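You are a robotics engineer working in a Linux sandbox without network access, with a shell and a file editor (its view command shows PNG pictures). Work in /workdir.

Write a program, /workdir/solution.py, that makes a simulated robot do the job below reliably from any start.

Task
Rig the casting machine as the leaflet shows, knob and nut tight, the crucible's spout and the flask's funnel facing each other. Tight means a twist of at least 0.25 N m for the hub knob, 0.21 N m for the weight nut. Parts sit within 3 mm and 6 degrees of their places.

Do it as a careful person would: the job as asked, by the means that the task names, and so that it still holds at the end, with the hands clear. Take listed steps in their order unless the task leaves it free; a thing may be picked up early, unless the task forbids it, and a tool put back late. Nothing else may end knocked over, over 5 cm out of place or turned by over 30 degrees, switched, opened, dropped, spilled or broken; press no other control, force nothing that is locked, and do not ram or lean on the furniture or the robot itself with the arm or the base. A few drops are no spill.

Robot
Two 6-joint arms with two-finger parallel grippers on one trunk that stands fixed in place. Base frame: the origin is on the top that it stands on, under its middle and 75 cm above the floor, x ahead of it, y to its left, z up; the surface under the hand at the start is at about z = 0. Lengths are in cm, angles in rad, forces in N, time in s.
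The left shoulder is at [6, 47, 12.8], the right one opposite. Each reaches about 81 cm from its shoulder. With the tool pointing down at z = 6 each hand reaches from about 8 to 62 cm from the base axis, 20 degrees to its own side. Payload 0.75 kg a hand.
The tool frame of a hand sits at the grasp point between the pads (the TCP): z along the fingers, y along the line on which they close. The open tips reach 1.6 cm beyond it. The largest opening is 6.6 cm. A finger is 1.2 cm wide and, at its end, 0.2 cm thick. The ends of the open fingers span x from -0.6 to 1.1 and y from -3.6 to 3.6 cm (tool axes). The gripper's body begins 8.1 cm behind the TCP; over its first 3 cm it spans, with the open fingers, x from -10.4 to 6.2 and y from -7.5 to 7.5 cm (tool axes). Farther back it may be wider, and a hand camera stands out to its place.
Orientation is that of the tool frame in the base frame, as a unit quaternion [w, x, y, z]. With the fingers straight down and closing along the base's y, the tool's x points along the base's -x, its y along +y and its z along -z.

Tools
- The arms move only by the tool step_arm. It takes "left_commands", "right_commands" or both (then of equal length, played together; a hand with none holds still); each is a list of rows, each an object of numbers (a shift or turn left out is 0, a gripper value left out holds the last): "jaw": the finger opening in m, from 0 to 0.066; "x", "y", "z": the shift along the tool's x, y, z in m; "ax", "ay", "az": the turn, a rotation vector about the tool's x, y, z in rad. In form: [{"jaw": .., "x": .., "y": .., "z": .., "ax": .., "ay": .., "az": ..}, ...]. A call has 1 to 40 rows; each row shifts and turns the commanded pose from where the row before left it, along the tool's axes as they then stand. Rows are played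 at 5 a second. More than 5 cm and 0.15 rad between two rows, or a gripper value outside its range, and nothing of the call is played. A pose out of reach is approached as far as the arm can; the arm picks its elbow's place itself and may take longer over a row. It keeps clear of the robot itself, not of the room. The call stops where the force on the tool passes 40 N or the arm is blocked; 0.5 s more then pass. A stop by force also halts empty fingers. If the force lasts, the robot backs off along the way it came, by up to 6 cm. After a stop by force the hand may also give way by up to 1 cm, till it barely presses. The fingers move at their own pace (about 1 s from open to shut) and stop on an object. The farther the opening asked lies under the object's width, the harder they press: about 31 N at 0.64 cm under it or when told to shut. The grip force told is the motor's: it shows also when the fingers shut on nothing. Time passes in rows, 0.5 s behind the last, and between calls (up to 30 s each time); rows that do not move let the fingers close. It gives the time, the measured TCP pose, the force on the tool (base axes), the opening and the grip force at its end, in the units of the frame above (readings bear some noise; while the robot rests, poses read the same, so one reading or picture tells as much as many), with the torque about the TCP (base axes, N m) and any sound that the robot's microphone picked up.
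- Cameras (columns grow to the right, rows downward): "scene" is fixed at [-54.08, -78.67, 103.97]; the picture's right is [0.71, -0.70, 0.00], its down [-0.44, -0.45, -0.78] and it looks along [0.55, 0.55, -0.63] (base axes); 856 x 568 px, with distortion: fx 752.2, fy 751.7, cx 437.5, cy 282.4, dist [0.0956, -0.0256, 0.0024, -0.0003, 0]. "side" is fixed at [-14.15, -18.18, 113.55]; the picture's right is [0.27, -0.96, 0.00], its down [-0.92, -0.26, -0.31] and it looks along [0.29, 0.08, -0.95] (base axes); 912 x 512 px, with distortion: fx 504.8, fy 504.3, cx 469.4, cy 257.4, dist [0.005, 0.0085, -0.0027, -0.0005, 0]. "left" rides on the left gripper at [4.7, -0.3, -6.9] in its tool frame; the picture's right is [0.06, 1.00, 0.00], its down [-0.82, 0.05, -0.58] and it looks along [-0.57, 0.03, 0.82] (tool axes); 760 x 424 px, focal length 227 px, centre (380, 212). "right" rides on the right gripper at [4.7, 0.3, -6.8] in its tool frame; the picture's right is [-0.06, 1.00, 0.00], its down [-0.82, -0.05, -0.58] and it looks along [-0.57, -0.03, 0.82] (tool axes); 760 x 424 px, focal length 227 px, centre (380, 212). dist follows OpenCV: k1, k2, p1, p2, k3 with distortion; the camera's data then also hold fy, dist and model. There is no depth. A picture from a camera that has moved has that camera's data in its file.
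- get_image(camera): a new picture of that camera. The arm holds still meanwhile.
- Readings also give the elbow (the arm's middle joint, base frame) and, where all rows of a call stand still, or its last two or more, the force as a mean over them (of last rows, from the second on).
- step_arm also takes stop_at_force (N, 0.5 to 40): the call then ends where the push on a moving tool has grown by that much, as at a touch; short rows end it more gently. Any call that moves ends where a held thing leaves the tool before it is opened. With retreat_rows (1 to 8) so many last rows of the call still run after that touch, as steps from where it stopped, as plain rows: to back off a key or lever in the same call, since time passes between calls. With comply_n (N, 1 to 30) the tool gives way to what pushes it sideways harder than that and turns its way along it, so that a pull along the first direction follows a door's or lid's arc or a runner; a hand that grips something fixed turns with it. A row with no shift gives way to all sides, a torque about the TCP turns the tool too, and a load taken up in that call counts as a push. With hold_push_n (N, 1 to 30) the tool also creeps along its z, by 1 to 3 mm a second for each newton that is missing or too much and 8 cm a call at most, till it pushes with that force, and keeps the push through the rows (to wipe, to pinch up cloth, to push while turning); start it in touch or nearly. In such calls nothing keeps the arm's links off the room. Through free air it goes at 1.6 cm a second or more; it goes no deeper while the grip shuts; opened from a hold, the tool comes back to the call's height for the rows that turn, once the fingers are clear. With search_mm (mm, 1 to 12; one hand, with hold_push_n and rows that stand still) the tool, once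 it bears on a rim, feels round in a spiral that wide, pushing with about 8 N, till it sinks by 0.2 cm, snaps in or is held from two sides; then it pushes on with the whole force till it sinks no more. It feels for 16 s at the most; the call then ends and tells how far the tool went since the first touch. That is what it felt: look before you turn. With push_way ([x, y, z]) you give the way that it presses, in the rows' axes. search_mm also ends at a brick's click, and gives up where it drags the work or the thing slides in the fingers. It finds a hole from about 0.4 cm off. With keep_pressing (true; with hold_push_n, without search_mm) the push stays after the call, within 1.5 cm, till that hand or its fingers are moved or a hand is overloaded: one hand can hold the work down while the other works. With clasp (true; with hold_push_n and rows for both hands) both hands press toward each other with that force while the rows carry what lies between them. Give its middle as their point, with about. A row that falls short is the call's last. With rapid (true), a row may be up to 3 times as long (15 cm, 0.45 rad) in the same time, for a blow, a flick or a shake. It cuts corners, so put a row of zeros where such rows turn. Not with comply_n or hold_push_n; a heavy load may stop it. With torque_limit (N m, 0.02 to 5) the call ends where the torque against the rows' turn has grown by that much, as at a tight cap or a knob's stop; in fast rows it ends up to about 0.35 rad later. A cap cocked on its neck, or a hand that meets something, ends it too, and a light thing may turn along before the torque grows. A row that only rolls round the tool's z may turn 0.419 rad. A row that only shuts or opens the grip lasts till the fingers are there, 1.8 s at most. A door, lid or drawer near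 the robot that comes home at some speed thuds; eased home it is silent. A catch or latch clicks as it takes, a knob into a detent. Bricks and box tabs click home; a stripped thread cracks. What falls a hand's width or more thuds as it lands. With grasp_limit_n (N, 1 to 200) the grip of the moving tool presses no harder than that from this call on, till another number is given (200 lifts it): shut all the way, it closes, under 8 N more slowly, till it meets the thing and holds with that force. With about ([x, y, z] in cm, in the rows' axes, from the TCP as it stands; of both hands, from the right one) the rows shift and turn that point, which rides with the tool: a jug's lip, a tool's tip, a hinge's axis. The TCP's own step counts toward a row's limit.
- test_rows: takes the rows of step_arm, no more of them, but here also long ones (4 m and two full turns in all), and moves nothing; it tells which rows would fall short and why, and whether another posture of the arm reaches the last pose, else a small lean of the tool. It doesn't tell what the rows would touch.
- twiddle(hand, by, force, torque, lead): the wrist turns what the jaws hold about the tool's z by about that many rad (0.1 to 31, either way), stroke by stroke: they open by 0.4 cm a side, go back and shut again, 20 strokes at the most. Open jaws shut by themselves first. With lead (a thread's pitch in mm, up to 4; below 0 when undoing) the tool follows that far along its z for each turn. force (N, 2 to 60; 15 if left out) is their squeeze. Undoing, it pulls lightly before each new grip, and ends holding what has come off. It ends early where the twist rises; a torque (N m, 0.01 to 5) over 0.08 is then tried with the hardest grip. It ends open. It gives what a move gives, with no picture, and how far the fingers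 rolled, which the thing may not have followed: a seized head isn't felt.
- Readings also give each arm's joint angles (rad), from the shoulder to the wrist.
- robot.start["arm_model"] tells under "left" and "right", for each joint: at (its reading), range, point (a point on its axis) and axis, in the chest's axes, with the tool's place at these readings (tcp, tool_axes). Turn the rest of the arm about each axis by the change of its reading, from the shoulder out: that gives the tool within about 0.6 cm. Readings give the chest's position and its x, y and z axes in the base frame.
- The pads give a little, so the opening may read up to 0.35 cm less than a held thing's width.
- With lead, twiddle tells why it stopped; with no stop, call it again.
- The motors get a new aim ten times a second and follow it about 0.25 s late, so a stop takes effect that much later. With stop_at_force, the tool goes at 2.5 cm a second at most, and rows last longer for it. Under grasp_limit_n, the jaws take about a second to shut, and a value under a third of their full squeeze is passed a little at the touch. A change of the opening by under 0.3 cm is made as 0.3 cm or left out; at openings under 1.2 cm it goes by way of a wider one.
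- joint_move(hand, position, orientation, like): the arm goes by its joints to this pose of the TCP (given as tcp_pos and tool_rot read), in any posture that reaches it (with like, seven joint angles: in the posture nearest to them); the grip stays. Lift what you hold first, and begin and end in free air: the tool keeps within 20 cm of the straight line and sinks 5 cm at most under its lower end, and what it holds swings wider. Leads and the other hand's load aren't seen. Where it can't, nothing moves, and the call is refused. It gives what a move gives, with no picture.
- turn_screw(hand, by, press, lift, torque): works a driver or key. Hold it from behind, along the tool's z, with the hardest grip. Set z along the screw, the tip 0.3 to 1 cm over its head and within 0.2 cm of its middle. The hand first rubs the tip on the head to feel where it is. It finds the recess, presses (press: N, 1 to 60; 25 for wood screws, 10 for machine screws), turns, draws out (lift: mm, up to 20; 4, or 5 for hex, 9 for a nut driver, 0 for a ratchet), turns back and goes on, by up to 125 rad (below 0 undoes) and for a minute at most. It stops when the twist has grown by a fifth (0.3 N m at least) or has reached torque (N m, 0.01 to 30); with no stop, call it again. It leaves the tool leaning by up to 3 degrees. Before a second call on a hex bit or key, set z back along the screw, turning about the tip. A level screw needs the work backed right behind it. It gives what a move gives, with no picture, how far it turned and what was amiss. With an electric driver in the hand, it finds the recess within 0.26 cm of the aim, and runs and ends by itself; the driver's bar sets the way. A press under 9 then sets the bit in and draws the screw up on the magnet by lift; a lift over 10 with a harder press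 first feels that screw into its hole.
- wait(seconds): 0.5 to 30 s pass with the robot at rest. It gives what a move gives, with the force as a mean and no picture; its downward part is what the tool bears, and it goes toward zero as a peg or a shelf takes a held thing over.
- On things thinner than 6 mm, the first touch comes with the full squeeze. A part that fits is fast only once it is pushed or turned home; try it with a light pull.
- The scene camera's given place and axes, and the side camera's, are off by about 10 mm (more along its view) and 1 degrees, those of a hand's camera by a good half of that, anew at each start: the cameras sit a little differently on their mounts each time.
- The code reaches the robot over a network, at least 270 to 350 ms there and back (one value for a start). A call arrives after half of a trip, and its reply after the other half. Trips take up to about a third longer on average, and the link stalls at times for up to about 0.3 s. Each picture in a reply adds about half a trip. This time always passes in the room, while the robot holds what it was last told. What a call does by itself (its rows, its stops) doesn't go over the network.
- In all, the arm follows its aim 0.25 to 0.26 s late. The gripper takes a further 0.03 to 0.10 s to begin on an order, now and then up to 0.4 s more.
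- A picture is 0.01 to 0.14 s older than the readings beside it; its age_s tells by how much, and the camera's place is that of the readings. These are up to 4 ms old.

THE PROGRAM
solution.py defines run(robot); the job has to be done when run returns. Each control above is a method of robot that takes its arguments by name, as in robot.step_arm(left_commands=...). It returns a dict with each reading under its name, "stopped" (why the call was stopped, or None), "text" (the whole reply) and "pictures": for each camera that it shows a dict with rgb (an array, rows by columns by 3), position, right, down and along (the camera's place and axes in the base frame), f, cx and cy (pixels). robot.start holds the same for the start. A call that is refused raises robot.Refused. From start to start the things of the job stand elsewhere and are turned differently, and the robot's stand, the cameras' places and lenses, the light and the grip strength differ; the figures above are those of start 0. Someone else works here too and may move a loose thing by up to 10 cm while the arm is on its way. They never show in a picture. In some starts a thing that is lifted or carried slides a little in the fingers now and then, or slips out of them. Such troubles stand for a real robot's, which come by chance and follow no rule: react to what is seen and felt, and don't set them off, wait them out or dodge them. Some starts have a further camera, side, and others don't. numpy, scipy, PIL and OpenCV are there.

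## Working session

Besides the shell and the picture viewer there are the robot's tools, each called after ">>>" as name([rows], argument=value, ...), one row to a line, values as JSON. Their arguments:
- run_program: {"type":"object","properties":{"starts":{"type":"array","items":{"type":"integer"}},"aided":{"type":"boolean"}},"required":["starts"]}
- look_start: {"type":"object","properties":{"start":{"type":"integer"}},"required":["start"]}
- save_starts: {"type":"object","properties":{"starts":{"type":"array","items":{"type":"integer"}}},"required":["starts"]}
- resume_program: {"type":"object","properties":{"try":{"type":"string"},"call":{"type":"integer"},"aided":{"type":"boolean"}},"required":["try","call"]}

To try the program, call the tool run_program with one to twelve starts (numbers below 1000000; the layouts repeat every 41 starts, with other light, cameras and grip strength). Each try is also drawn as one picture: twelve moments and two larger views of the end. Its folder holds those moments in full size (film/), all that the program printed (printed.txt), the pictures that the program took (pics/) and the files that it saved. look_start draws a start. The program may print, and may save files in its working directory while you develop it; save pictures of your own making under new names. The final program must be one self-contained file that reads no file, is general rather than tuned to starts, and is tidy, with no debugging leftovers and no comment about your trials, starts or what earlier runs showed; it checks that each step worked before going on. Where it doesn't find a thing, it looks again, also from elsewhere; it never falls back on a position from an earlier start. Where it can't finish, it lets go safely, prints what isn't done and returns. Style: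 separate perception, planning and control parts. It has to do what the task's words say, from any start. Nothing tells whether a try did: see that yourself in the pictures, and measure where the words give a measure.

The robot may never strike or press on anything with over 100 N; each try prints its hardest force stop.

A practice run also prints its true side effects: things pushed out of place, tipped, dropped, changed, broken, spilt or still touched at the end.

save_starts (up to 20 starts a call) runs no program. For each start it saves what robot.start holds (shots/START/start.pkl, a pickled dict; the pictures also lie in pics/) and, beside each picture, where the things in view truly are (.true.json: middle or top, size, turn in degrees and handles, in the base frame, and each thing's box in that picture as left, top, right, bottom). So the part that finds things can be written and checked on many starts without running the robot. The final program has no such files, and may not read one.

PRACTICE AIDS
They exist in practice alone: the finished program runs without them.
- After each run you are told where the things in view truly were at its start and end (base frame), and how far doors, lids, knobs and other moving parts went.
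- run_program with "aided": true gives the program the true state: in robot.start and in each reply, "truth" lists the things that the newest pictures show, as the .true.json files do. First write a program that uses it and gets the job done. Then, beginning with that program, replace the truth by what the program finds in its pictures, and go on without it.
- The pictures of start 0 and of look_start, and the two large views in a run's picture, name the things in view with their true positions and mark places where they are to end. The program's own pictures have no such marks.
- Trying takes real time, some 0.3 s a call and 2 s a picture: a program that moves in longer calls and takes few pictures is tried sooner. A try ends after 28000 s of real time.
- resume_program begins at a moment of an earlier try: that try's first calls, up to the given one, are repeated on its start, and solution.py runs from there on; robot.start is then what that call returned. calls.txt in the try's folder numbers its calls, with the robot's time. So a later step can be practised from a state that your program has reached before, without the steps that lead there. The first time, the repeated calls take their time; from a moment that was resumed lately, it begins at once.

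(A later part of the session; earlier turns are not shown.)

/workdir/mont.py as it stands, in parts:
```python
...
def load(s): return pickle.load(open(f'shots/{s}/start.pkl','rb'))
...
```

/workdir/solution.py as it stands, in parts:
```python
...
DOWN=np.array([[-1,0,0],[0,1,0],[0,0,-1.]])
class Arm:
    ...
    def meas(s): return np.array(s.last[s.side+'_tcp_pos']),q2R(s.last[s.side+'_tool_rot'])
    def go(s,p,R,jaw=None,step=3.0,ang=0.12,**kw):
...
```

View /workdir/runs/003_start1/film.png

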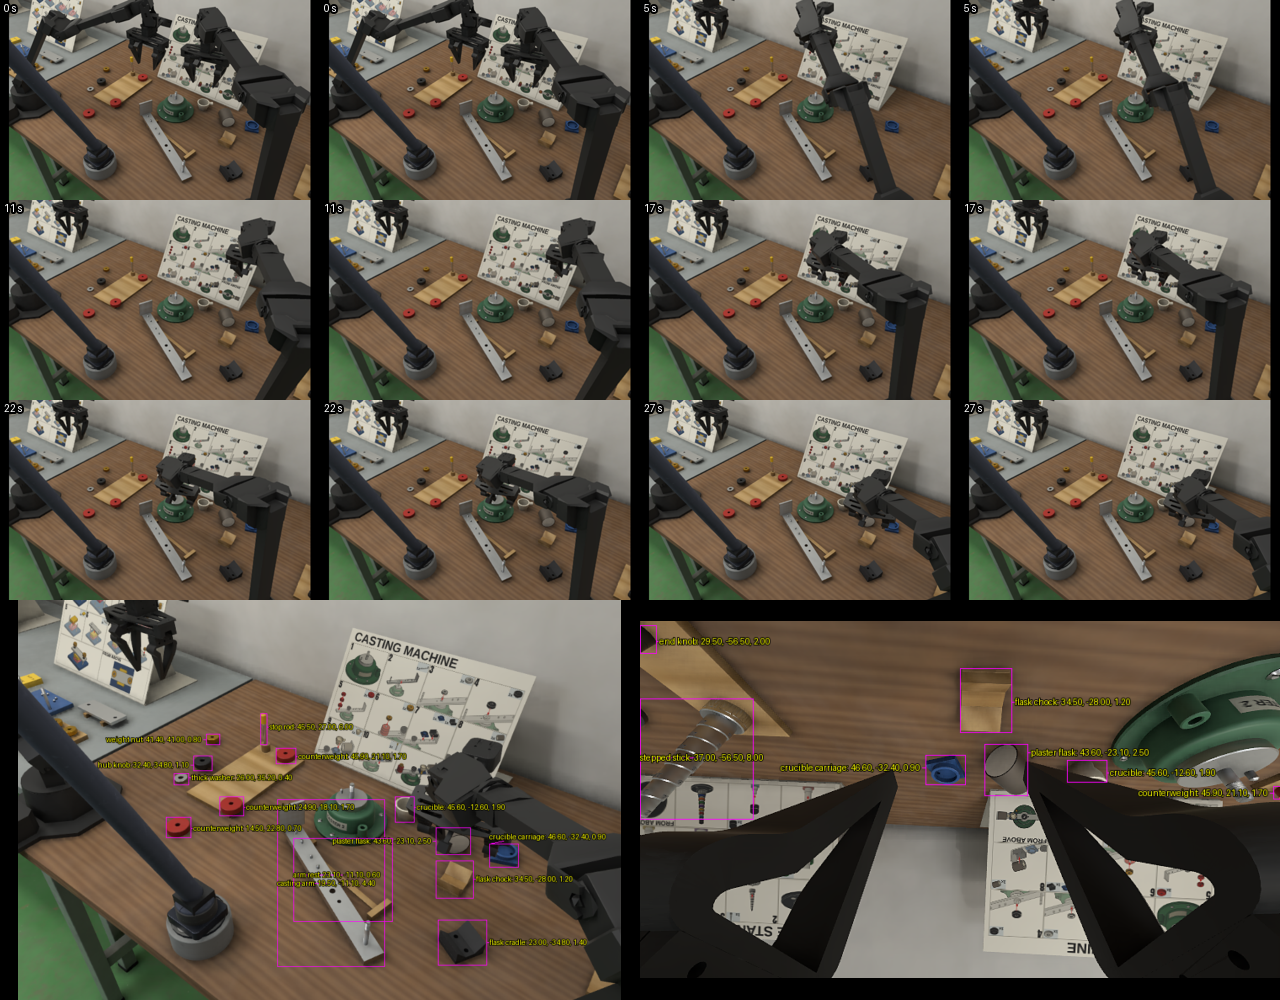

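```bash
cd /workdir; python3 - <<'E'
s=open('solution.py').read()
s=s[:s.index('def run')]+'''
def brief(r): return [l for l in r['text'].split('\\n') if not any(l.startswith(a) for a in ('left_','right_','chest','clock'))]
def run(robot):
    L=Arm(robot,'left'); R=Arm(robot,'right')
    r=L.go([25,35,28],DOWN)
    T=Rot.from_euler('y',-np.radians(50)).as_matrix()@DOWN
    r=R.go([49.72,12,27],T); print(r['text']); print({k:v for k,v in r.items() if k not in('text','pictures') and not k.startswith(('left_','right_'))})
    R.p,R.R=R.meas()
    r=R.go([45,0,27],T); print(brief(r))
    R.p,R.R=R.meas()
    for z in (25,18,11):
        for y in ((11,1,-9,-18) if z!=18 else (-18,-9,1,11)):
            x=52+z*0.36-13
            r=R.go([x+2,y,z],T); print(brief(r))
            R.p,R.R=R.meas()
            r=robot.get_image(camera='right')
'''
open('solution.py','w').write(s)
E
```

```text
(no output)
```

>>> run_program(starts=[1])

```text
start 1: the program ran to its end; ended at 31 s after 27 calls; force stops 0; side effects: none; picture: runs/004_start1/film.png
truly, at the start (base frame, cm): casting arm middle [19.5, -11.1, 4.4], turned 63.0 degrees; thick washer middle [26.0, 35.2, 0.4], turned -73.0 degrees; counterweight middle [14.5, 22.8, 0.7], turned 4.0 degrees; counterweight middle [45.9, 21.1, 1.7], turned -7.0 degrees; counterweight middle [24.9, 18.1, 1.7], turned 104.0 degrees; stop rod middle [45.5, 27.0, 6.0], turned -90.0 degrees; flask cradle middle [23.0, -34.8, 1.4], turned -120.0 degrees; plaster flask middle [43.6, -23.1, 2.5], turned -138.0 degrees; crucible carriage middle [46.6, -32.4, 0.9], turned -70.0 degrees; crucible middle [45.6, -12.6, 1.9], turned -52.0 degrees; hub knob middle [32.4, 34.8, 1.1], turned -3.0 degrees; weight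 nut middle [41.4, 41.0, 0.8], turned -110.0 degrees; flask chock middle [34.5, -28.0, 1.2], turned -90.0 degrees; arm rest middle [23.1, -11.1, 0.6], turned -102.0 degrees; weight board middle [35.5, 23.5, 1.5], turned -90.0 degrees; casting machine leaflet middle [61.9, -3.5, 13.3], turned -90.0 degrees
truly, at the end (base frame, cm): casting arm middle [19.5, -11.1, 4.4], turned 63.0 degrees; thick washer middle [26.0, 35.2, 0.4], turned -73.0 degrees; counterweight middle [14.5, 22.8, 0.7], turned 4.0 degrees; counterweight middle [45.9, 21.1, 1.7], turned -7.0 degrees; counterweight middle [24.9, 18.1, 1.7], turned 104.0 degrees; stop rod middle [45.5, 27.0, 6.0], turned -90.0 degrees; flask cradle middle [23.0, -34.8, 1.4], turned -120.0 degrees; plaster flask middle [43.6, -23.1, 2.5], turned -138.0 degrees; crucible carriage middle [46.6, -32.4, 0.9], turned -70.0 degrees; crucible middle [45.6, -12.6, 1.9], turned -52.0 degrees; hub knob middle [32.4, 34.8, 1.1], turned -3.0 degrees; weight nut middle [41.4, 41.0, 0.8], turned -110.0 degrees; flask chock middle [34.5, -28.0, 1.2], turned -90.0 degrees; casting machine leaflet middle [61.9, -3.5, 13.3], turned -90.0 degrees; arm rest middle [23.1, -11.1, 0.6], turned -102.0 degrees; weight board middle [35.5, 23.5, 1.5], turned -90.0 degrees
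md [45.  0. 27.] err [ 0.05  0.24 -1.33] [-1.38  0.56  0.24] None 7.0 []
["right joints allow a turn about the tool's z of: [1.92, -4.014]"]
right cmd [50. 11. 25.] err [-4.27 -9.49  1.8 ] [-0.15 -0.16  0.06] None 8.2 []
['right hand out of reach, approached as far as the arm can: row 1 (row 1: the arm is stretched; short by 1.2 cm and 0.0 rad)', "right joints allow a turn about the tool's z of: [2.094, -4.014]"]
right cmd [50.  1. 25.] err [-3.98  0.73  1.28] [-0.04 -0.05  0.36] None 9.7 []
['right hand out of reach, approached as far as the arm can: row 1 (row 1: the arm is stretched; short by 1.2 cm and 0.0 rad)', "right joints allow a turn about the tool's z of: [2.094, -4.014]"]
right cmd [50. -9. 25.] err [ 0.58  0.12 -1.12] [-0.66  0.46  0.33] None 12.0 []
["right joints allow a turn about the tool's z of: [1.92, -4.189]"]
right cmd [ 50. -18.  25.] err [-0.04 -0.16  0.11] [ 0.66  0.46 -0.33] None 14.2 []
["right joints allow a turn about the tool's z of: [1.92, -4.014]"]
right cmd [ 47.48 -18.    18.  ] err [ 0.36 -0.43  0.61] [ 0.39 -0.67 -0.57] None 16.1 []
["right joints allow a turn about the tool's z of: [1.571, -4.363]"]
right cmd [47.48 -9.   18.  ] err [-0.49 -0.27 -0.09] [ 0.1  -0.16  0.05] None 18.2 []
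["right joints allow a turn about the tool's z of: [1.571, -4.363]"]
right cmd [47.48  1.   18.  ] err [ 0.08  0.14 -0.12] [-0.3   0.1   0.37] None 20.3 []
["right joints allow a turn about the tool's z of: [1.745, -4.189]"]
right cmd [47.48 11.   18.  ] err [ 0.06 -6.5  -0.03] [-0.2  -0.05  0.16] None 22.2 []
['right hand out of reach, approached as far as the arm can: row 2 (row 2: the arm is stretched; short by 1.7 cm and 0.0 rad)', "right joints allow a turn about the tool's z of: [1.92, -4.014]"]
right cmd [44.96 11.   11.  ] err [ 2.56 -6.41  6.56] [-0.46  0.1   0.17] None 23.7 []
['right hand out of reach, approached as far as the arm can: row 1 (row 1: the arm is stretched; short by 2.1 cm and 0.0 rad)', "right joints allow a turn about the tool's z of: [1.92, -4.014]"]
right cmd [44.96  1.   11.  ] err [ 0.23  0.02 -1.28] [-1.03  0.71 -0.23] None 25.7 []
["right joints allow a turn about the tool's z of: [1.571, -4.538]"]
right cmd [44.96 -9.   11.  ] err [-0.61  0.54  0.28] [ 0.53 -0.41  0.75] None 27.8 []
["right joints allow a turn about the tool's z of: [1.396, -4.712]"]
right cmd [ 44.96 -18.    11.  ] err [ 0.09 -0.12  0.16] [ 0.66 -0.05 -0.07] None 29.9 []
["right joints allow a turn about the tool's z of: [1.222, -4.712]"]
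```

```bash
cd /workdir; ls runs/004_start1/pics/*.png; python3 - <<'E'
import cv2,glob,numpy as np
fs=sorted(glob.glob('runs/004_start1/pics/*right.png'))[1:]
ims=[cv2.rotate(cv2.imread(f),cv2.ROTATE_180) for f in fs]
sel=[1,2,3,6,5,4,9,10,11]
cv2.imwrite('/tmp/m.png',np.vstack([np.hstack([ims[j][:,80:680] for j in sel[i:i+3]]) for i in range(0,9,3)]))
E
```

```text
runs/004_start1/pics/000_left.png
runs/004_start1/pics/000_right.png
runs/004_start1/pics/000_scene.png
runs/004_start1/pics/000_side.png
runs/004_start1/pics/006_right.png
runs/004_start1/pics/008_right.png
runs/004_start1/pics/011_right.png
runs/004_start1/pics/013_right.png
runs/004_start1/pics/015_right.png
runs/004_start1/pics/018_right.png
runs/004_start1/pics/020_right.png
runs/004_start1/pics/022_right.png
runs/004_start1/pics/025_right.png
runs/004_start1/pics/027_right.png
runs/004_start1/pics/029_right.png
runs/004_start1/pics/032_right.png
```

View /tmp/m.png

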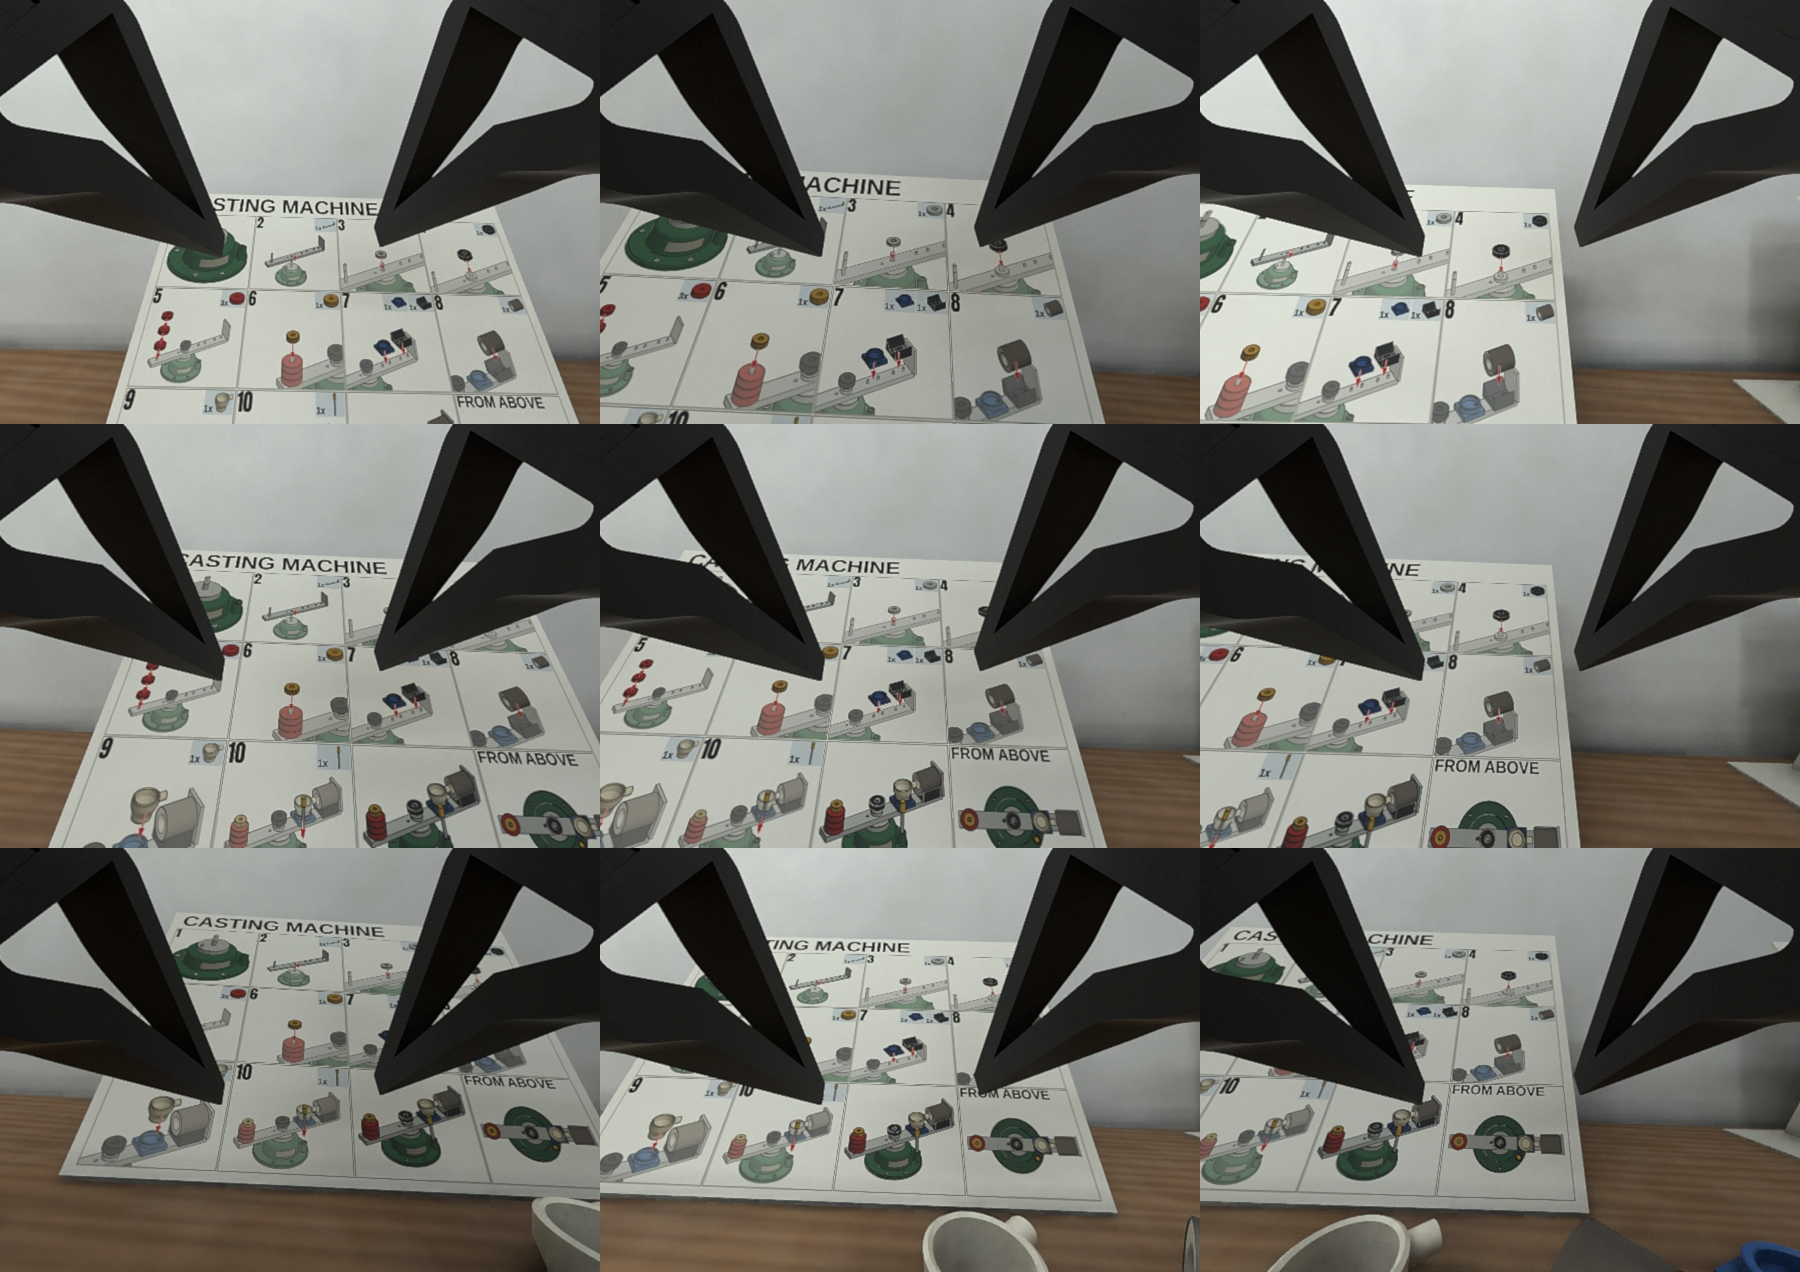

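```bash
cd /workdir; python3 - <<'E'
import cv2,glob,numpy as np
fs=sorted(glob.glob('runs/004_start1/pics/*right.png'))[1:]
ims=[cv2.rotate(cv2.imread(f),cv2.ROTATE_180)[:,80:680] for f in fs]
a=cv2.resize(ims[5][300:424,0:500],None,fx=3.4,fy=3.4,interpolation=cv2.INTER_CUBIC)
b=cv2.resize(ims[2][280:420,90:490],None,fx=4.25,fy=4.25,interpolation=cv2.INTER_CUBIC)
c=cv2.resize(ims[11][235:350,0:400],None,fx=4.25,fy=4.25,interpolation=cv2.INTER_CUBIC)
cv2.imwrite('/tmp/m.png',np.vstack([b,a,c]))
E
python3 - <<'E'
import json,glob,pickle,numpy as np
import collections
A=collections.defaultdict(list)
for s in range(40):
    things={}
    for f in glob.glob(f'/workdir/shots/{s}/pics/*.true.json'):
        for t in json.load(open(f))['things']:
            things[(t['name'],tuple(t['centre']))]=t
    def g(n): return [t for k,t in things.items() if k[0]==n]
    o=f'{s:2d} '
    for n in ('casting machine leaflet','arm rest','casting arm','stop rod'):
        for t in g(n): o+=f"{n.split()[-1]} {t['centre'][0]:.0f},{t['centre'][1]:.0f},{t['yaw']:.0f}"+(f",z{t['foot_top_z'][0]},t{t['tilt']}" if n=='casting arm' else '')+' | '
    for k,t in things.items():
        A[k[0]].append(t['centre']+[t['tilt']]+t['size'])
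        if t['tilt']>0 and k[0]!='casting arm': o+=f" {k[0].split()[-1]} t{t['tilt']}"
    print(o)
for n,v in A.items():
    v=np.array(v); print(n,len(v),v.min(0),v.max(0))
E
```

```text
 0 leaflet 61,-2,-90 | rest 22,6,-82 | arm 30,-2,-170,z1.1,t0 | rod 44,40,-97 |  knob t44 nut t40
 1 leaflet 62,-4,-90 | rest 23,-11,-102 | arm 20,-11,63,z0.0,t3 | rod 46,27,-90 | 
 2 leaflet 57,12,-90 | rest 16,16,-86 | arm 11,16,94,z0.0,t0 | rod 40,42,-90 | 
 3 leaflet 62,-5,-91 | rest 27,-6,-69 | arm 24,-11,96,z0.0,t2 | rod 46,27,-93 | 
 4 leaflet 56,-4,-91 | rest 17,4,-77 | arm 18,-4,-73,z1.1,t0 | rod 40,32,-90 | 
 5 leaflet 62,6,-90 | rest 23,6,-90 | arm 21,22,177,z0.0,t0 | rod 46,37,-90 |  counterweight t19
 6 rest 22,5,-95 | arm 21,1,54,z-0.1,t12 | rod 43,42,-81 |  washer t23 nut t53
 7 leaflet 62,-4,-90 | rest 17,-2,-99 | arm 15,16,83,z0.0,t0 | rod 46,27,-90 | 
 8 leaflet 57,2,-90 | rest 15,-6,-69 | arm 17,-10,93,z0.0,t3 | rod 41,30,-89 | 
 9 leaflet 60,-8,-94 | rest 23,-4,-90 | arm 28,-1,-111,z-0.1,t5 | rod 46,27,-90 | 
10 leaflet 62,4,-89 | rest 23,6,-90 | arm 27,21,180,z0.0,t0 | rod 46,37,-90 |  flask t125 knob t5
11 rest 23,2,-90 | arm 43,-20,-85,z0.0,t1 | rod 53,36,-86 |  flask t61 nut t15
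12 leaflet 62,6,-90 | rest 23,6,-90 | arm 28,4,95,z-0.3,t19 | rod 46,37,-90 | 
13 leaflet 61,6,-88 | rest 23,6,-90 | arm 14,4,-102,z0.0,t0 | rod 57,40,-89 | 
14 leaflet 61,-7,-92 | rest 22,-3,-88 | arm 20,-12,97,z0.0,t4 | rod 42,26,-89 |  counterweight t24
15 rest 21,-3,-99 | arm 16,-1,-93,z0.0,t0 | rod 45,21,-90 |  nut t90
16 leaflet 62,6,-90 | rest 23,6,-90 | arm 47,10,99,z-0.2,t13 | rod 46,37,-90 |  counterweight t21
17 leaflet 55,10,-91 | rest 18,12,-90 | arm 24,9,-98,z0.7,t6 | rod 40,42,-90 | 
18 rest 21,7,-92 | arm 21,7,-92,z1.2,t0 | rod 45,37,-92 | 
19 leaflet 62,15,-92 | rest 16,24,-91 | arm 16,11,-73,z0.0,t4 | rod 46,52,-80 |  flask t1
20 leaflet 56,0,-89 | rest 16,-8,-104 | arm 15,-4,-80,z-0.2,t13 | rod 40,32,-90 | 
21 leaflet 62,6,-90 | rest 23,6,-90 | arm 13,2,76,z0.0,t0 | rod 44,39,-103 |  nut t36
22 leaflet 57,6,-90 | rest 22,7,-79 | arm 24,3,76,z1.0,t1 | rod 39,40,-72 |  flask t152
23 arm 29,-4,75,z-0.1,t6 | rod 46,27,-90 |  counterweight t11
24 rest 21,2,-89 | arm 18,-2,-103,z-0.2,t15 | rod 46,32,-90 | 
25 rest 22,0,-91 | arm 21,-6,83,z1.2,t0 | rod 47,32,-96 |  flask t94
26 rest 23,6,-90 | arm 13,4,82,z0.0,t0 | rod 44,37,-84 | 
27 leaflet 62,2,-90 | rest 23,1,-89 | arm 23,1,-89,z1.2,t0 | rod 47,33,-87 |  flask t177
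28 leaflet 57,2,-90 | rest 18,2,-90 | arm 18,2,-90,z1.2,t0 | rod 43,36,-88 | 
29 rest 25,28,-73 | arm 25,28,-73,z1.2,t0 | rod 46,57,-90 | 
30 leaflet 57,12,-90 | rest 14,10,-80 | arm 12,6,81,z0.0,t2 | rod 40,42,-90 | 
31 leaflet 60,-2,-90 | rest 23,2,-90 | arm 18,-16,-179,z0.0,t0 | rod 44,33,-83 | 
32 leaflet 62,6,-90 | rest 24,2,-89 | arm 28,3,-75,z0.0,t3 | rod 45,38,-90 | 
33 rest 25,-10,-88 | arm 23,-13,-87,z1.2,t0 | rod 46,27,-90 | 
34 arm 16,-2,-85,z-0.4,t24 | rod 36,34,-88 |  counterweight t20 nut t10
35 leaflet 62,-4,-90 | rest 23,-3,-85 | arm 17,-3,-85,z-0.3,t20 | rod 46,27,-90 | 
36 leaflet 61,3,-93 | rest 27,11,-99 | arm 18,10,55,z0.0,t2 | rod 46,37,-90 | 
37 leaflet 57,-6,-89 | rest 17,-4,-85 | arm 22,-1,96,z0.0,t0 | rod 40,27,-90 |  flask t113
38 rest 20,3,-96 | arm 25,2,-95,z0.0,t0 | rod 46,37,-89 |  counterweight t27
39 leaflet 62,16,-90 | rest 23,16,-90 | arm 23,16,-90,z1.2,t0 | rod 46,47,-90 | 
casting arm 40 [ 11.4 -20.    3.7   0.   32.    5.4   7.4] [47.2 27.8  4.9 24.  32.   5.4  7.4]
thick washer 40 [-1.4 -6.4  0.4  0.   3.   3.   0.8] [62.3 52.8  1.4 23.   3.   3.   0.8]
counterweight 120 [  6.4 -10.3   0.7   0.    4.6   4.6   1.4] [65.1 69.1  1.7 27.   4.6  4.6  1.4]
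stop rod 40 [36.1 20.8  6.   0.   1.4  1.4 10. ] [56.8 57.   6.   0.   1.4  1.4 10. ]
flask cradle 40 [  2.3 -41.9   1.4   0.    4.8   5.2   2.7] [47.2 -3.4  1.4  0.   4.8  5.2  2.7]
plaster flask 40 [  8.9 -40.5   2.5   0.    5.5   5.    5. ] [ 49.5  20.5   2.5 177.    5.5   5.    5. ]
crucible carriage 40 [  0.7 -44.5   0.9   0.    4.8   4.8   1.8] [50.4  5.4  0.9  0.   4.8  4.8  1.8]
crucible 40 [  6.3 -46.4   1.9   0.    6.3   4.8   3.7] [48.9 -6.3  1.9  0.   6.3  4.8  3.7]
hub knob 40 [ 4.9 -0.8  1.1  0.   4.   4.   2.2] [58.9 69.7  2.1 44.   4.   4.   2.2]
weight nut 40 [2.2 1.5 0.8 0.  3.  3.  1.6] [58.9 58.2  1.8 90.   3.   3.   1.6]
flask chock 39 [ 24.5 -28.    1.2   0.    4.4   5.2   2.4] [34.5 -8.   1.2  0.   4.4  5.2  2.4]
arm rest 38 [ 14.3 -11.1   0.6   0.   21.2   5.    1.2] [26.8 27.8  0.6  0.  21.2  5.   1.2]
weight board 27 [26.3 17.3  1.5  0.  13.  25.   3. ] [46.9 53.5  1.5  0.  13.  25.   3. ]
casting machine leaflet 28 [54.7 -8.3 13.3  0.  42.  19.3 26.5] [62.  16.5 13.3  0.  42.  19.3 26.5]
stepped stick 17 [ 27.  -56.5   8.    0.    3.4   3.4  13.9] [ 37.  -26.5   8.    0.    3.4   3.4  13.9]
end knob 8 [ 29.5 -56.5   2.    0.    1.9   1.9   1.9] [ 29.5 -26.5   2.    0.    1.9   1.9   1.9]
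stick board 2 [ 23.5 -56.5   1.    0.    8.   14.    2. ] [ 33.5 -51.5   1.    0.    8.   14.    2. ]
thumb nut 1 [21.7 69.5  2.   0.   3.   3.   1.6] [21.7 69.5  2.   0.   3.   3.   1.6]
```

View /tmp/m.png

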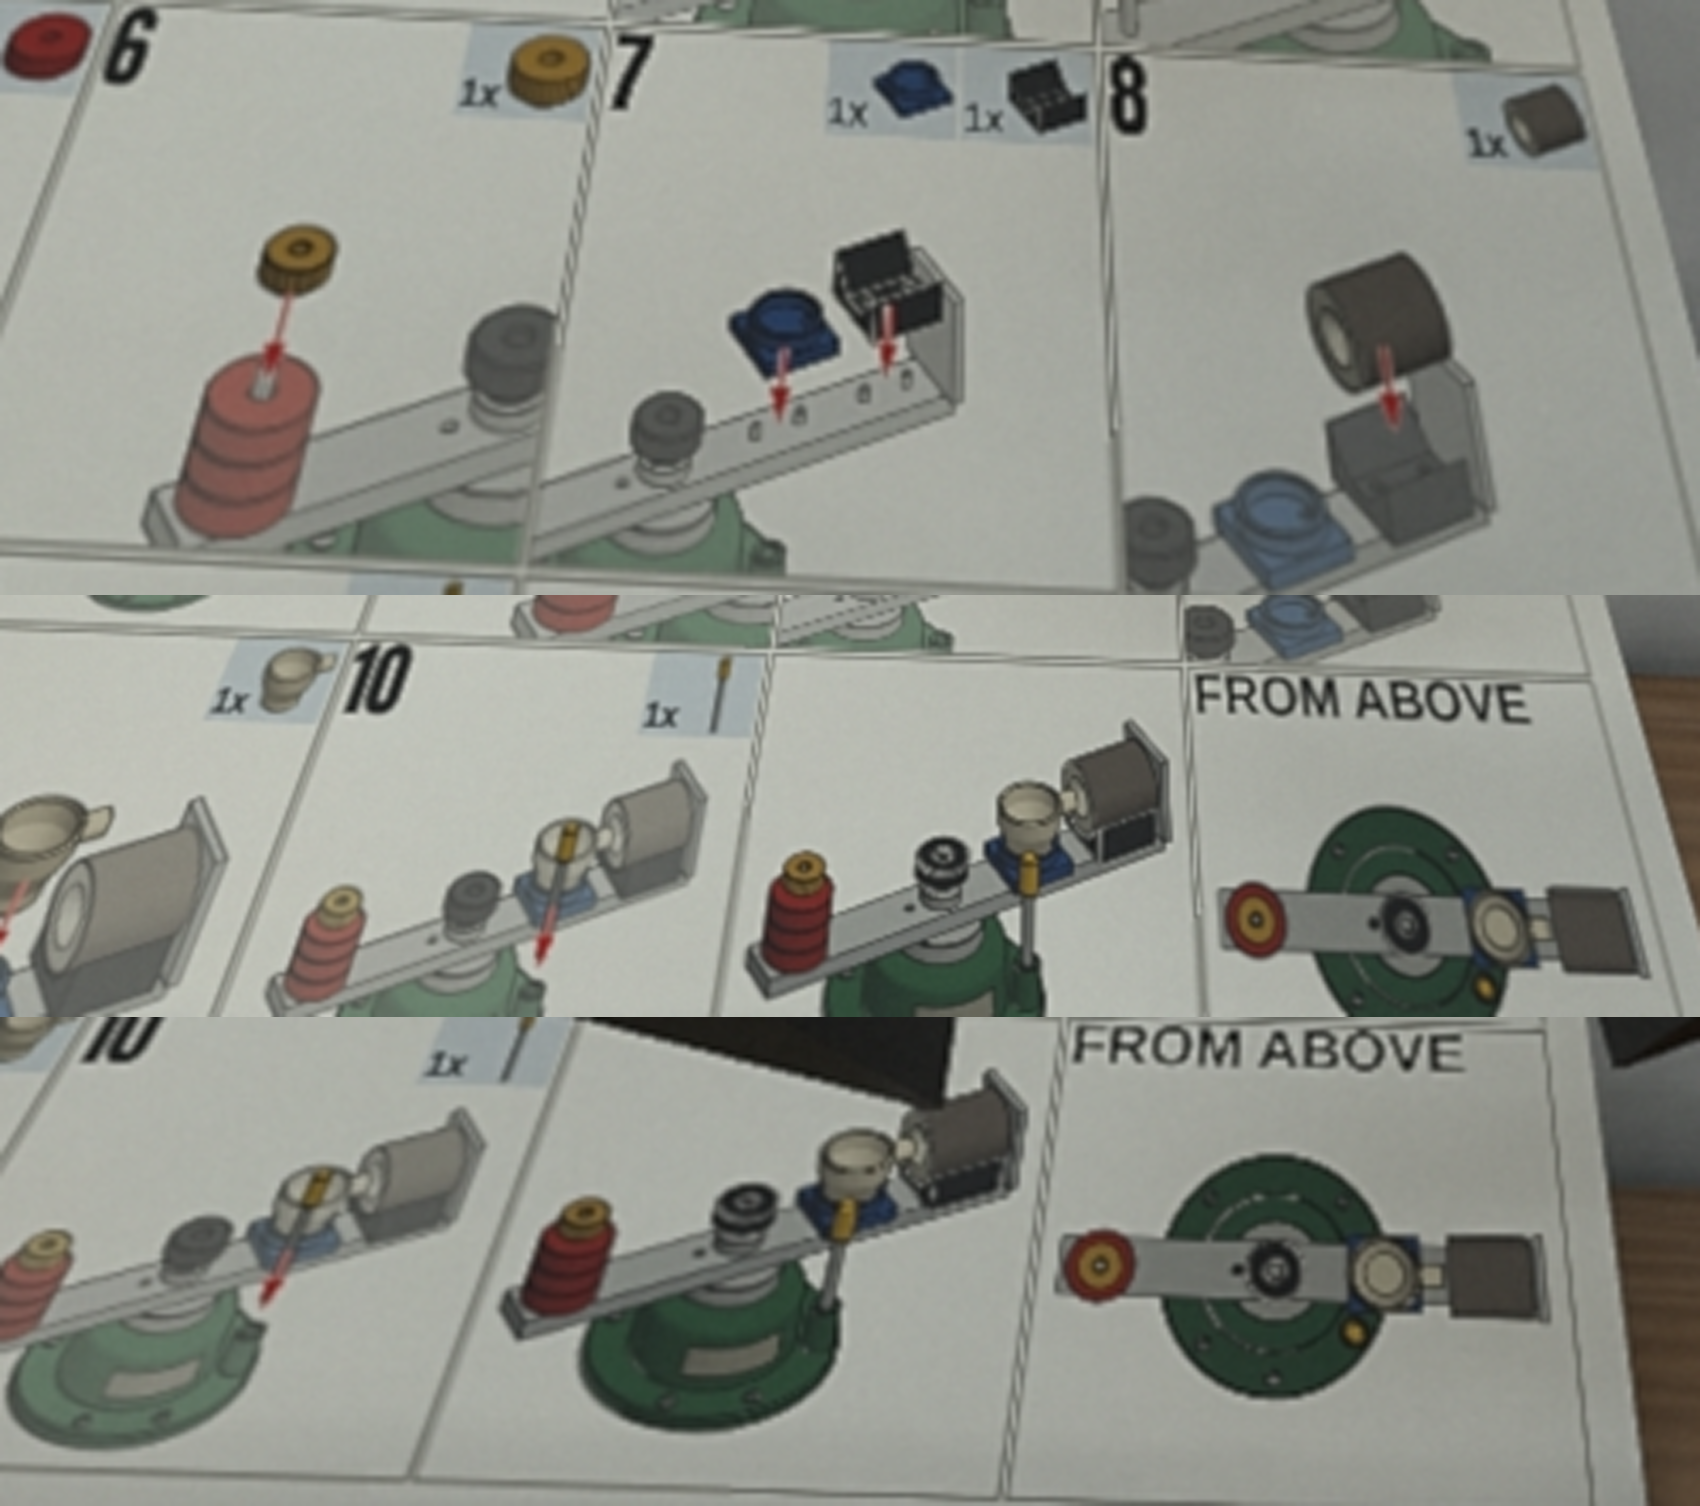

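```bash
cd /workdir
cat > xlib.py <<'E'
import numpy as np, cv2, pickle
from scipy.spatial.transform import Rotation as Rot
np.set_printoptions(precision=2,suppress=True,linewidth=170)
def q2R(q): return Rot.from_quat([q[1],q[2],q[3],q[0]]).as_matrix()
DOWN=np.array([[-1,0,0],[0,1,0],[0,0,-1.]])
def Rz(d): return Rot.from_euler('z',d,degrees=True).as_matrix()
def Ry(d): return Rot.from_euler('y',d,degrees=True).as_matrix()
def Rx(d): return Rot.from_euler('x',d,degrees=True).as_matrix()
LOG=[]
def brief(r): return [l for l in r['text'].split('\n') if not any(l.startswith(a) for a in ('left_','right_','chest','clock','left joints','right joints'))]
class Arm:
    def __init__(s,robot,side):
        s.r=robot; s.side=side; s.last=robot.start
        s.p,s.R=s.meas()
    def meas(s): return np.array(s.last[s.side+'_tcp_pos']),q2R(s.last[s.side+'_tool_rot'])
    def go(s,p,R,jaw=None,step=3.0,ang=0.12,still=0,tag='',quiet=False,**kw):
        p=np.array(p,float)
        rv=Rot.from_matrix(s.R.T@R).as_rotvec()
        n=int(max(1,np.ceil(np.linalg.norm(p-s.p)/step),np.ceil(np.linalg.norm(rv)/ang)))
        rows=[]; Rc=s.R.copy()
        for i in range(n):
            d=Rc.T@(p-s.p)/n/100
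            row=dict(x=d[0],y=d[1],z=d[2],ax=rv[0]/n,ay=rv[1]/n,az=rv[2]/n)
            if jaw is not None: row['jaw']=jaw
            rows.append({k:float(v) for k,v in row.items()}); Rc=Rc@Rot.from_rotvec(rv/n).as_matrix()
        rows+=[{'x':0.}]*still
        s.last=s.r.step_arm(**{s.side+'_commands':rows},**kw)
        s.p,s.R=p,R
        pm,Rm=s.meas()
        LOG.append(dict(side=s.side,p=p,R=R,tag=tag,r={k:v for k,v in s.last.items() if k!='pictures'}))
        b=brief(s.last)
        if not quiet or b: print(s.side[0],tag,p,'err',(pm-p),np.degrees(Rot.from_matrix(Rm@R.T).as_rotvec()),s.last[s.side+'_contact_force'],s.last['stopped'] or '',b or '')
        return s.last
    def shot(s,tag=''):
        r=s.r.get_image(camera=s.side)
        LOG.append(dict(side=s.side,tag=tag,pic=r['pictures'][s.side],r={k:v for k,v in s.last.items() if k!='pictures'},truth=r.get('truth')))
        return r
def save(robot):
    pickle.dump(dict(start=robot.start,log=LOG),open('log.pkl','wb'))
E
cat xlib.py > solution.py; cat >> solution.py <<'E'
def run(robot):
    import os,sys,time
    print(os.getcwd(),os.cpu_count())
    t0=time.time()
    L=Arm(robot,'left'); R=Arm(robot,'right')
    rng=np.random.default_rng(0)
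    for A,sg in ((L,1),(R,-1)):
        for c in ([32,sg*15,18],[30,sg*35,14],[36,sg*-1,18]):
            c=np.array(c,float)
            A.go(c,DOWN,still=2,tag='big',quiet=True)
            for ax in range(3):
                for d in (0.3,0.6,0.9,1.2,1.5,1.2,0.9,0.6,0.3,0,-0.3,-0.6,-0.9,-1.2,-0.6,0):
                    A.go(c+np.eye(3)[ax]*d,DOWN,still=2,tag=f'ax{ax}',quiet=True)
            for k in range(15):
                A.go(c+rng.uniform(-2,2,3),Rot.from_rotvec(rng.uniform(-.08,.08,3)).as_matrix()@DOWN,still=2,tag='rnd',quiet=True)
        A.go([25,sg*35,25],DOWN)
    print(time.time()-t0)
    save(robot)
E
```

```text
(no output)
```

>>> run_program(starts=[1,28])

```text
start 1: the program ran to its end; ended at 569 s after 386 calls; force stops 0; side effects: none; picture: runs/005_start1/film.png
truly, at the start (base frame, cm): casting arm middle [19.5, -11.1, 4.4], turned 63.0 degrees; thick washer middle [26.0, 35.2, 0.4], turned -73.0 degrees; counterweight middle [14.5, 22.8, 0.7], turned 4.0 degrees; counterweight middle [45.9, 21.1, 1.7], turned -7.0 degrees; counterweight middle [24.9, 18.1, 1.7], turned 104.0 degrees; stop rod middle [45.5, 27.0, 6.0], turned -90.0 degrees; flask cradle middle [23.0, -34.8, 1.4], turned -120.0 degrees; plaster flask middle [43.6, -23.1, 2.5], turned -138.0 degrees; crucible carriage middle [46.6, -32.4, 0.9], turned -70.0 degrees; crucible middle [45.6, -12.6, 1.9], turned -52.0 degrees; hub knob middle [32.4, 34.8, 1.1], turned -3.0 degrees; weight nut middle [41.4, 41.0, 0.8], turned -110.0 degrees; flask chock middle [34.5, -28.0, 1.2], turned -90.0 degrees; arm rest middle [23.1, -11.1, 0.6], turned -102.0 degrees; weight board middle [35.5, 23.5, 1.5], turned -90.0 degrees; casting machine leaflet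 middle [61.9, -3.5, 13.3], turned -90.0 degrees
truly, at the end (base frame, cm): casting arm middle [19.5, -11.1, 4.4], turned 63.0 degrees; thick washer middle [26.0, 35.2, 0.4], turned -73.0 degrees; counterweight middle [14.5, 22.8, 0.7], turned 4.0 degrees; counterweight middle [45.9, 21.1, 1.7], turned -7.0 degrees; counterweight middle [24.9, 18.1, 1.7], turned 104.0 degrees; stop rod middle [45.5, 27.0, 6.0], turned -90.0 degrees; flask cradle middle [23.0, -34.8, 1.4], turned -120.0 degrees; plaster flask middle [43.6, -23.1, 2.5], turned -138.0 degrees; crucible carriage middle [46.6, -32.4, 0.9], turned -70.0 degrees; crucible middle [45.6, -12.6, 1.9], turned -52.0 degrees; hub knob middle [32.4, 34.8, 1.1], turned -3.0 degrees; weight nut middle [41.4, 41.0, 0.8], turned -110.0 degrees; flask chock middle [34.5, -28.0, 1.2], turned -90.0 degrees; end knob middle [29.5, -56.5, 2.0], turned -90.0 degrees; stepped stick middle [37.0, -56.5, 8.0], turned -90.0 degrees; weight board middle [35.5, 23.5, 1.5], turned -90.0 degrees
/workdir/runs/005_start1 2
l big [36. -1. 18.] err [-0.17  1.79  0.02] [ 0.    0.34 -0.11] [0.4, -0.4, 0.8]  ['left hand out of reach, approached as far as the arm can: row 13 (row 13: the arm is stretched; short by 1.8 cm and 0.0 rad)']
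l ax0 [36.6 -1.  18. ] err [-0.69  1.71 -0.83] [ 0.57  0.69 -0.11] [0.1, -0.9, -0.4]  ['left hand out of reach, approached as far as the arm can: row 1 (row 1: the arm is stretched; short by 0.4 cm and 0.0 rad)']
l ax0 [37.2 -1.  18. ] err [-1.31  1.79 -0.39] [ 0.46  0.57 -0.11] [-0.7, 1.5, -2.1]  ['left hand out of reach, approached as far as the arm can: row 1 (row 1: the arm is stretched; short by 0.4 cm and 0.0 rad)']
l ax1 [36.  -2.2 18. ] err [-0.82  2.52 -0.15] [ 0.11  0.34 -0.11] [-1.2, 2.0, -0.5]  ['left hand out of reach, approached as far as the arm can: row 1 (row 1: the arm is stretched; short by 0.4 cm and 0.0 rad)']
l rnd [37.44 -2.01 16.56] err [-1.85  2.74  0.4 ] [-0.53 -0.83  1.33] [-1.5, 2.8, -1.3]  ['left hand out of reach, approached as far as the arm can: row 1 (row 1: the arm is stretched; short by 0.9 cm and 0.035 rad)']
l rnd [37.49 -1.11 19.65] err [-2.45  2.89 -0.43] [-0.72 -2.69  2.24] [-1.1, 2.6, 0.4]  ['left hand out of reach, approached as far as the arm can: row 2 (row 2: the arm is stretched; short by 1.3 cm and 0.035 rad)']
l  [25. 35. 25.] err [-3.9   2.52 -1.88] [-1.61 -2.75  1.95] [0.2, -1.1, -0.2]  
r big [36.  1. 18.] err [ 0.11 -1.94 -0.11] [-0.46 -0.34 -0.23] [-0.9, -2.4, -0.5]  ['right hand out of reach, approached as far as the arm can: row 12 (row 12: the arm is stretched; short by 1.9 cm and 0.0 rad)']
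r ax0 [36.6  1.  18. ] err [-0.42 -1.86 -0.13] [-0.34 -0.34 -0.23] [-0.6, -1.6, -0.3]  ['right hand out of reach, approached as far as the arm can: row 1 (row 1: the arm is stretched; short by 0.3 cm and 0.0 rad)']
r ax0 [37.2  1.  18. ] err [-1.02 -1.83 -0.21] [-0.34 -0.34 -0.23] [-0.8, -0.9, 0.2]  ['right hand out of reach, approached as far as the arm can: row 1 (row 1: the arm is stretched; short by 0.4 cm and 0.0 rad)']
r rnd [36.85  2.38 18.71] err [-1.35 -3.25 -0.7 ] [ 0.4  -0.47 -0.92] [-0.6, -2.3, -0.1]  ['right hand out of reach, approached as far as the arm can: row 1 (row 1: the arm is stretched; short by 0.9 cm and 0.017 rad)']
r  [ 25. -35.  25.] err [-1.84 -3.03 -1.31] [ 1.26 -0.92 -0.34] [0.5, 1.0, 1.3]  
118.08111691474915

start 28: the program ran to its end; ended at 573 s after 386 calls; force stops 0; side effects: none; picture: runs/005_start28/film.png
truly, at the start (base frame, cm): casting arm middle [18.0, 1.5, 4.9], turned -90.0 degrees; thick washer middle [30.0, 30.9, 1.4], turned 164.0 degrees; counterweight middle [29.9, 17.3, 0.7], turned 7.0 degrees; counterweight middle [8.7, 14.4, 0.7], turned 18.0 degrees; counterweight middle [21.0, 29.6, 1.7], turned 5.0 degrees; stop rod middle [43.0, 36.4, 6.0], turned -88.0 degrees; flask cradle middle [9.3, -7.2, 1.4], turned -168.0 degrees; plaster flask middle [34.6, -13.1, 2.5], turned -78.0 degrees; crucible carriage middle [3.2, -25.5, 0.9], turned -48.0 degrees; crucible middle [20.8, -23.0, 1.9], turned 67.0 degrees; hub knob middle [39.9, 13.9, 1.1], turned 164.0 degrees; weight nut middle [2.2, 12.5, 0.8], turned -34.0 degrees; flask chock middle [29.5, -23.0, 1.2], turned -90.0 degrees; casting machine leaflet middle [56.9, 1.5, 13.3], turned -90.0 degrees; arm rest middle [18.0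, 1.5, 0.6], turned -90.0 degrees; weight board middle [33.2, 32.6, 1.5], turned -88.0 degrees
truly, at the end (base frame, cm): casting arm middle [18.0, 1.5, 4.9], turned -90.0 degrees; thick washer middle [30.0, 30.9, 1.4], turned 164.0 degrees; counterweight middle [29.9, 17.3, 0.7], turned 7.0 degrees; counterweight middle [8.7, 14.4, 0.7], turned 18.0 degrees; counterweight middle [21.0, 29.6, 1.7], turned 5.0 degrees; stop rod middle [43.0, 36.4, 6.0], turned -88.0 degrees; flask cradle middle [9.3, -7.2, 1.4], turned -168.0 degrees; plaster flask middle [34.6, -13.1, 2.5], turned -78.0 degrees; crucible carriage middle [3.2, -25.5, 0.9], turned -48.0 degrees; crucible middle [20.8, -23.0, 1.9], turned 67.0 degrees; hub knob middle [39.9, 13.9, 1.1], turned 164.0 degrees; weight nut middle [2.2, 12.5, 0.8], turned -34.0 degrees; stepped stick middle [32.0, -51.5, 8.0], turned -90.0 degrees; end knob middle [24.5, -51.5, 2.0], turned -90.0 degrees; weight board middle [33.2, 32.6, 1.5], turned -88.0 degrees; stick board middle [28.5, -51.5, 1.0], turned -90.0 degrees
3  0.  ] [0.34 0.23 0.11] [-0.8, 1.2, -0.1]  ['left hand out of reach, approached as far as the arm can: row 13 (row 13: the arm is stretched; short by 1.7 cm and 0.0 rad)']
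l ax0 [36.6 -1.  18. ] err [-0.71  1.78  0.04] [0.11 0.   0.11] [-1.2, 0.7, -0.1]  ['left hand out of reach, approached as far as the arm can: row 1 (row 1: the arm is stretched; short by 0.4 cm and 0.0 rad)']
l ax0 [37.2 -1.  18. ] err [-1.26  1.78  0.07] [0.   0.   0.11] [-0.5, 2.0, -0.3]  ['left hand out of reach, approached as far as the arm can: row 1 (row 1: the arm is stretched; short by 0.4 cm and 0.0 rad)']
l ax1 [36.  -2.2 18. ] err [-0.81  2.47 -0.07] [ 0.   -0.11  0.11] [-1.8, 1.4, -0.1]  ['left hand out of reach, approached as far as the arm can: row 1 (row 1: the arm is stretched; short by 0.4 cm and 0.0 rad)']
l rnd [37.44 -2.01 16.56] err [-1.88  2.61  0.21] [-0.29 -0.72  1.33] [-1.2, 1.2, -0.7]  ['left hand out of reach, approached as far as the arm can: row 1 (row 1: the arm is stretched; short by 0.9 cm and 0.017 rad)']
l rnd [37.49 -1.11 19.65] err [-2.44  2.79 -0.5 ] [-0.84 -2.92  2.35] [-1.6, 1.5, -0.8]  ['left hand out of reach, approached as far as the arm can: row 2 (row 2: the arm is stretched; short by 1.2 cm and 0.035 rad)']
l  [25. 35. 25.] err [-3.9   2.34 -1.78] [-1.61 -2.98  2.06] [0.6, -1.0, 1.1]  
r big [36.  1. 18.] err [-0.14 -1.75 -0.13] [-0.34 -0.11 -0.11] [-1.2, -1.0, -0.2]  ['right hand out of reach, approached as far as the arm can: row 12 (row 12: the arm is stretched; short by 1.7 cm and 0.0 rad)']
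r ax0 [36.6  1.  18. ] err [-0.67 -1.7  -0.21] [-0.34 -0.11 -0.11] [-0.1, -1.2, 0.1]  ['right hand out of reach, approached as far as the arm can: row 1 (row 1: the arm is stretched; short by 0.4 cm and 0.0 rad)']
r ax0 [37.5  1.  18. ] err [-1.34 -1.75 -0.34] [-0.34 -0.23 -0.11] [-1.4, -0.7, 0.9]  ['right hand out of reach, approached as far as the arm can: row 1 (row 1: the arm is stretched; short by 0.5 cm and 0.0 rad)']
r ax1 [36.   2.5 18. ] err [-0.92 -2.53 -0.43] [-0.23 -0.23 -0.11] [-1.3, -0.9, 0.3]  ['right hand out of reach, approached as far as the arm can: row 1 (row 1: the arm is stretched; short by 0.5 cm and 0.0 rad)']
r rnd [36.85  2.38 18.71] err [-1.46 -3.14 -0.83] [ 0.52 -0.7  -0.58] [-0.7, -3.4, -1.3]  ['right hand out of reach, approached as far as the arm can: row 1 (row 1: the arm is stretched; short by 0.9 cm and 0.017 rad)']
r  [ 25. -35.  25.] err [-1.93 -2.9  -1.42] [ 1.37 -0.92 -0.46] [1.0, 1.3, 1.3]  
118.94575333595276
```

```bash
ls /workdir/runs/*
```

```text
/workdir/runs/003_start1:
calls.txt
film
film.png
pics
printed.txt
solution.py

/workdir/runs/004_start1:
calls.txt
film
film.png
pics
printed.txt
solution.py

/workdir/runs/005_start1:
calls.txt
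film
film.png
log.pkl
pics
printed.txt
solution.py

/workdir/runs/005_start28:
calls.txt
film
film.png
log.pkl
pics
printed.txt
solution.py
```

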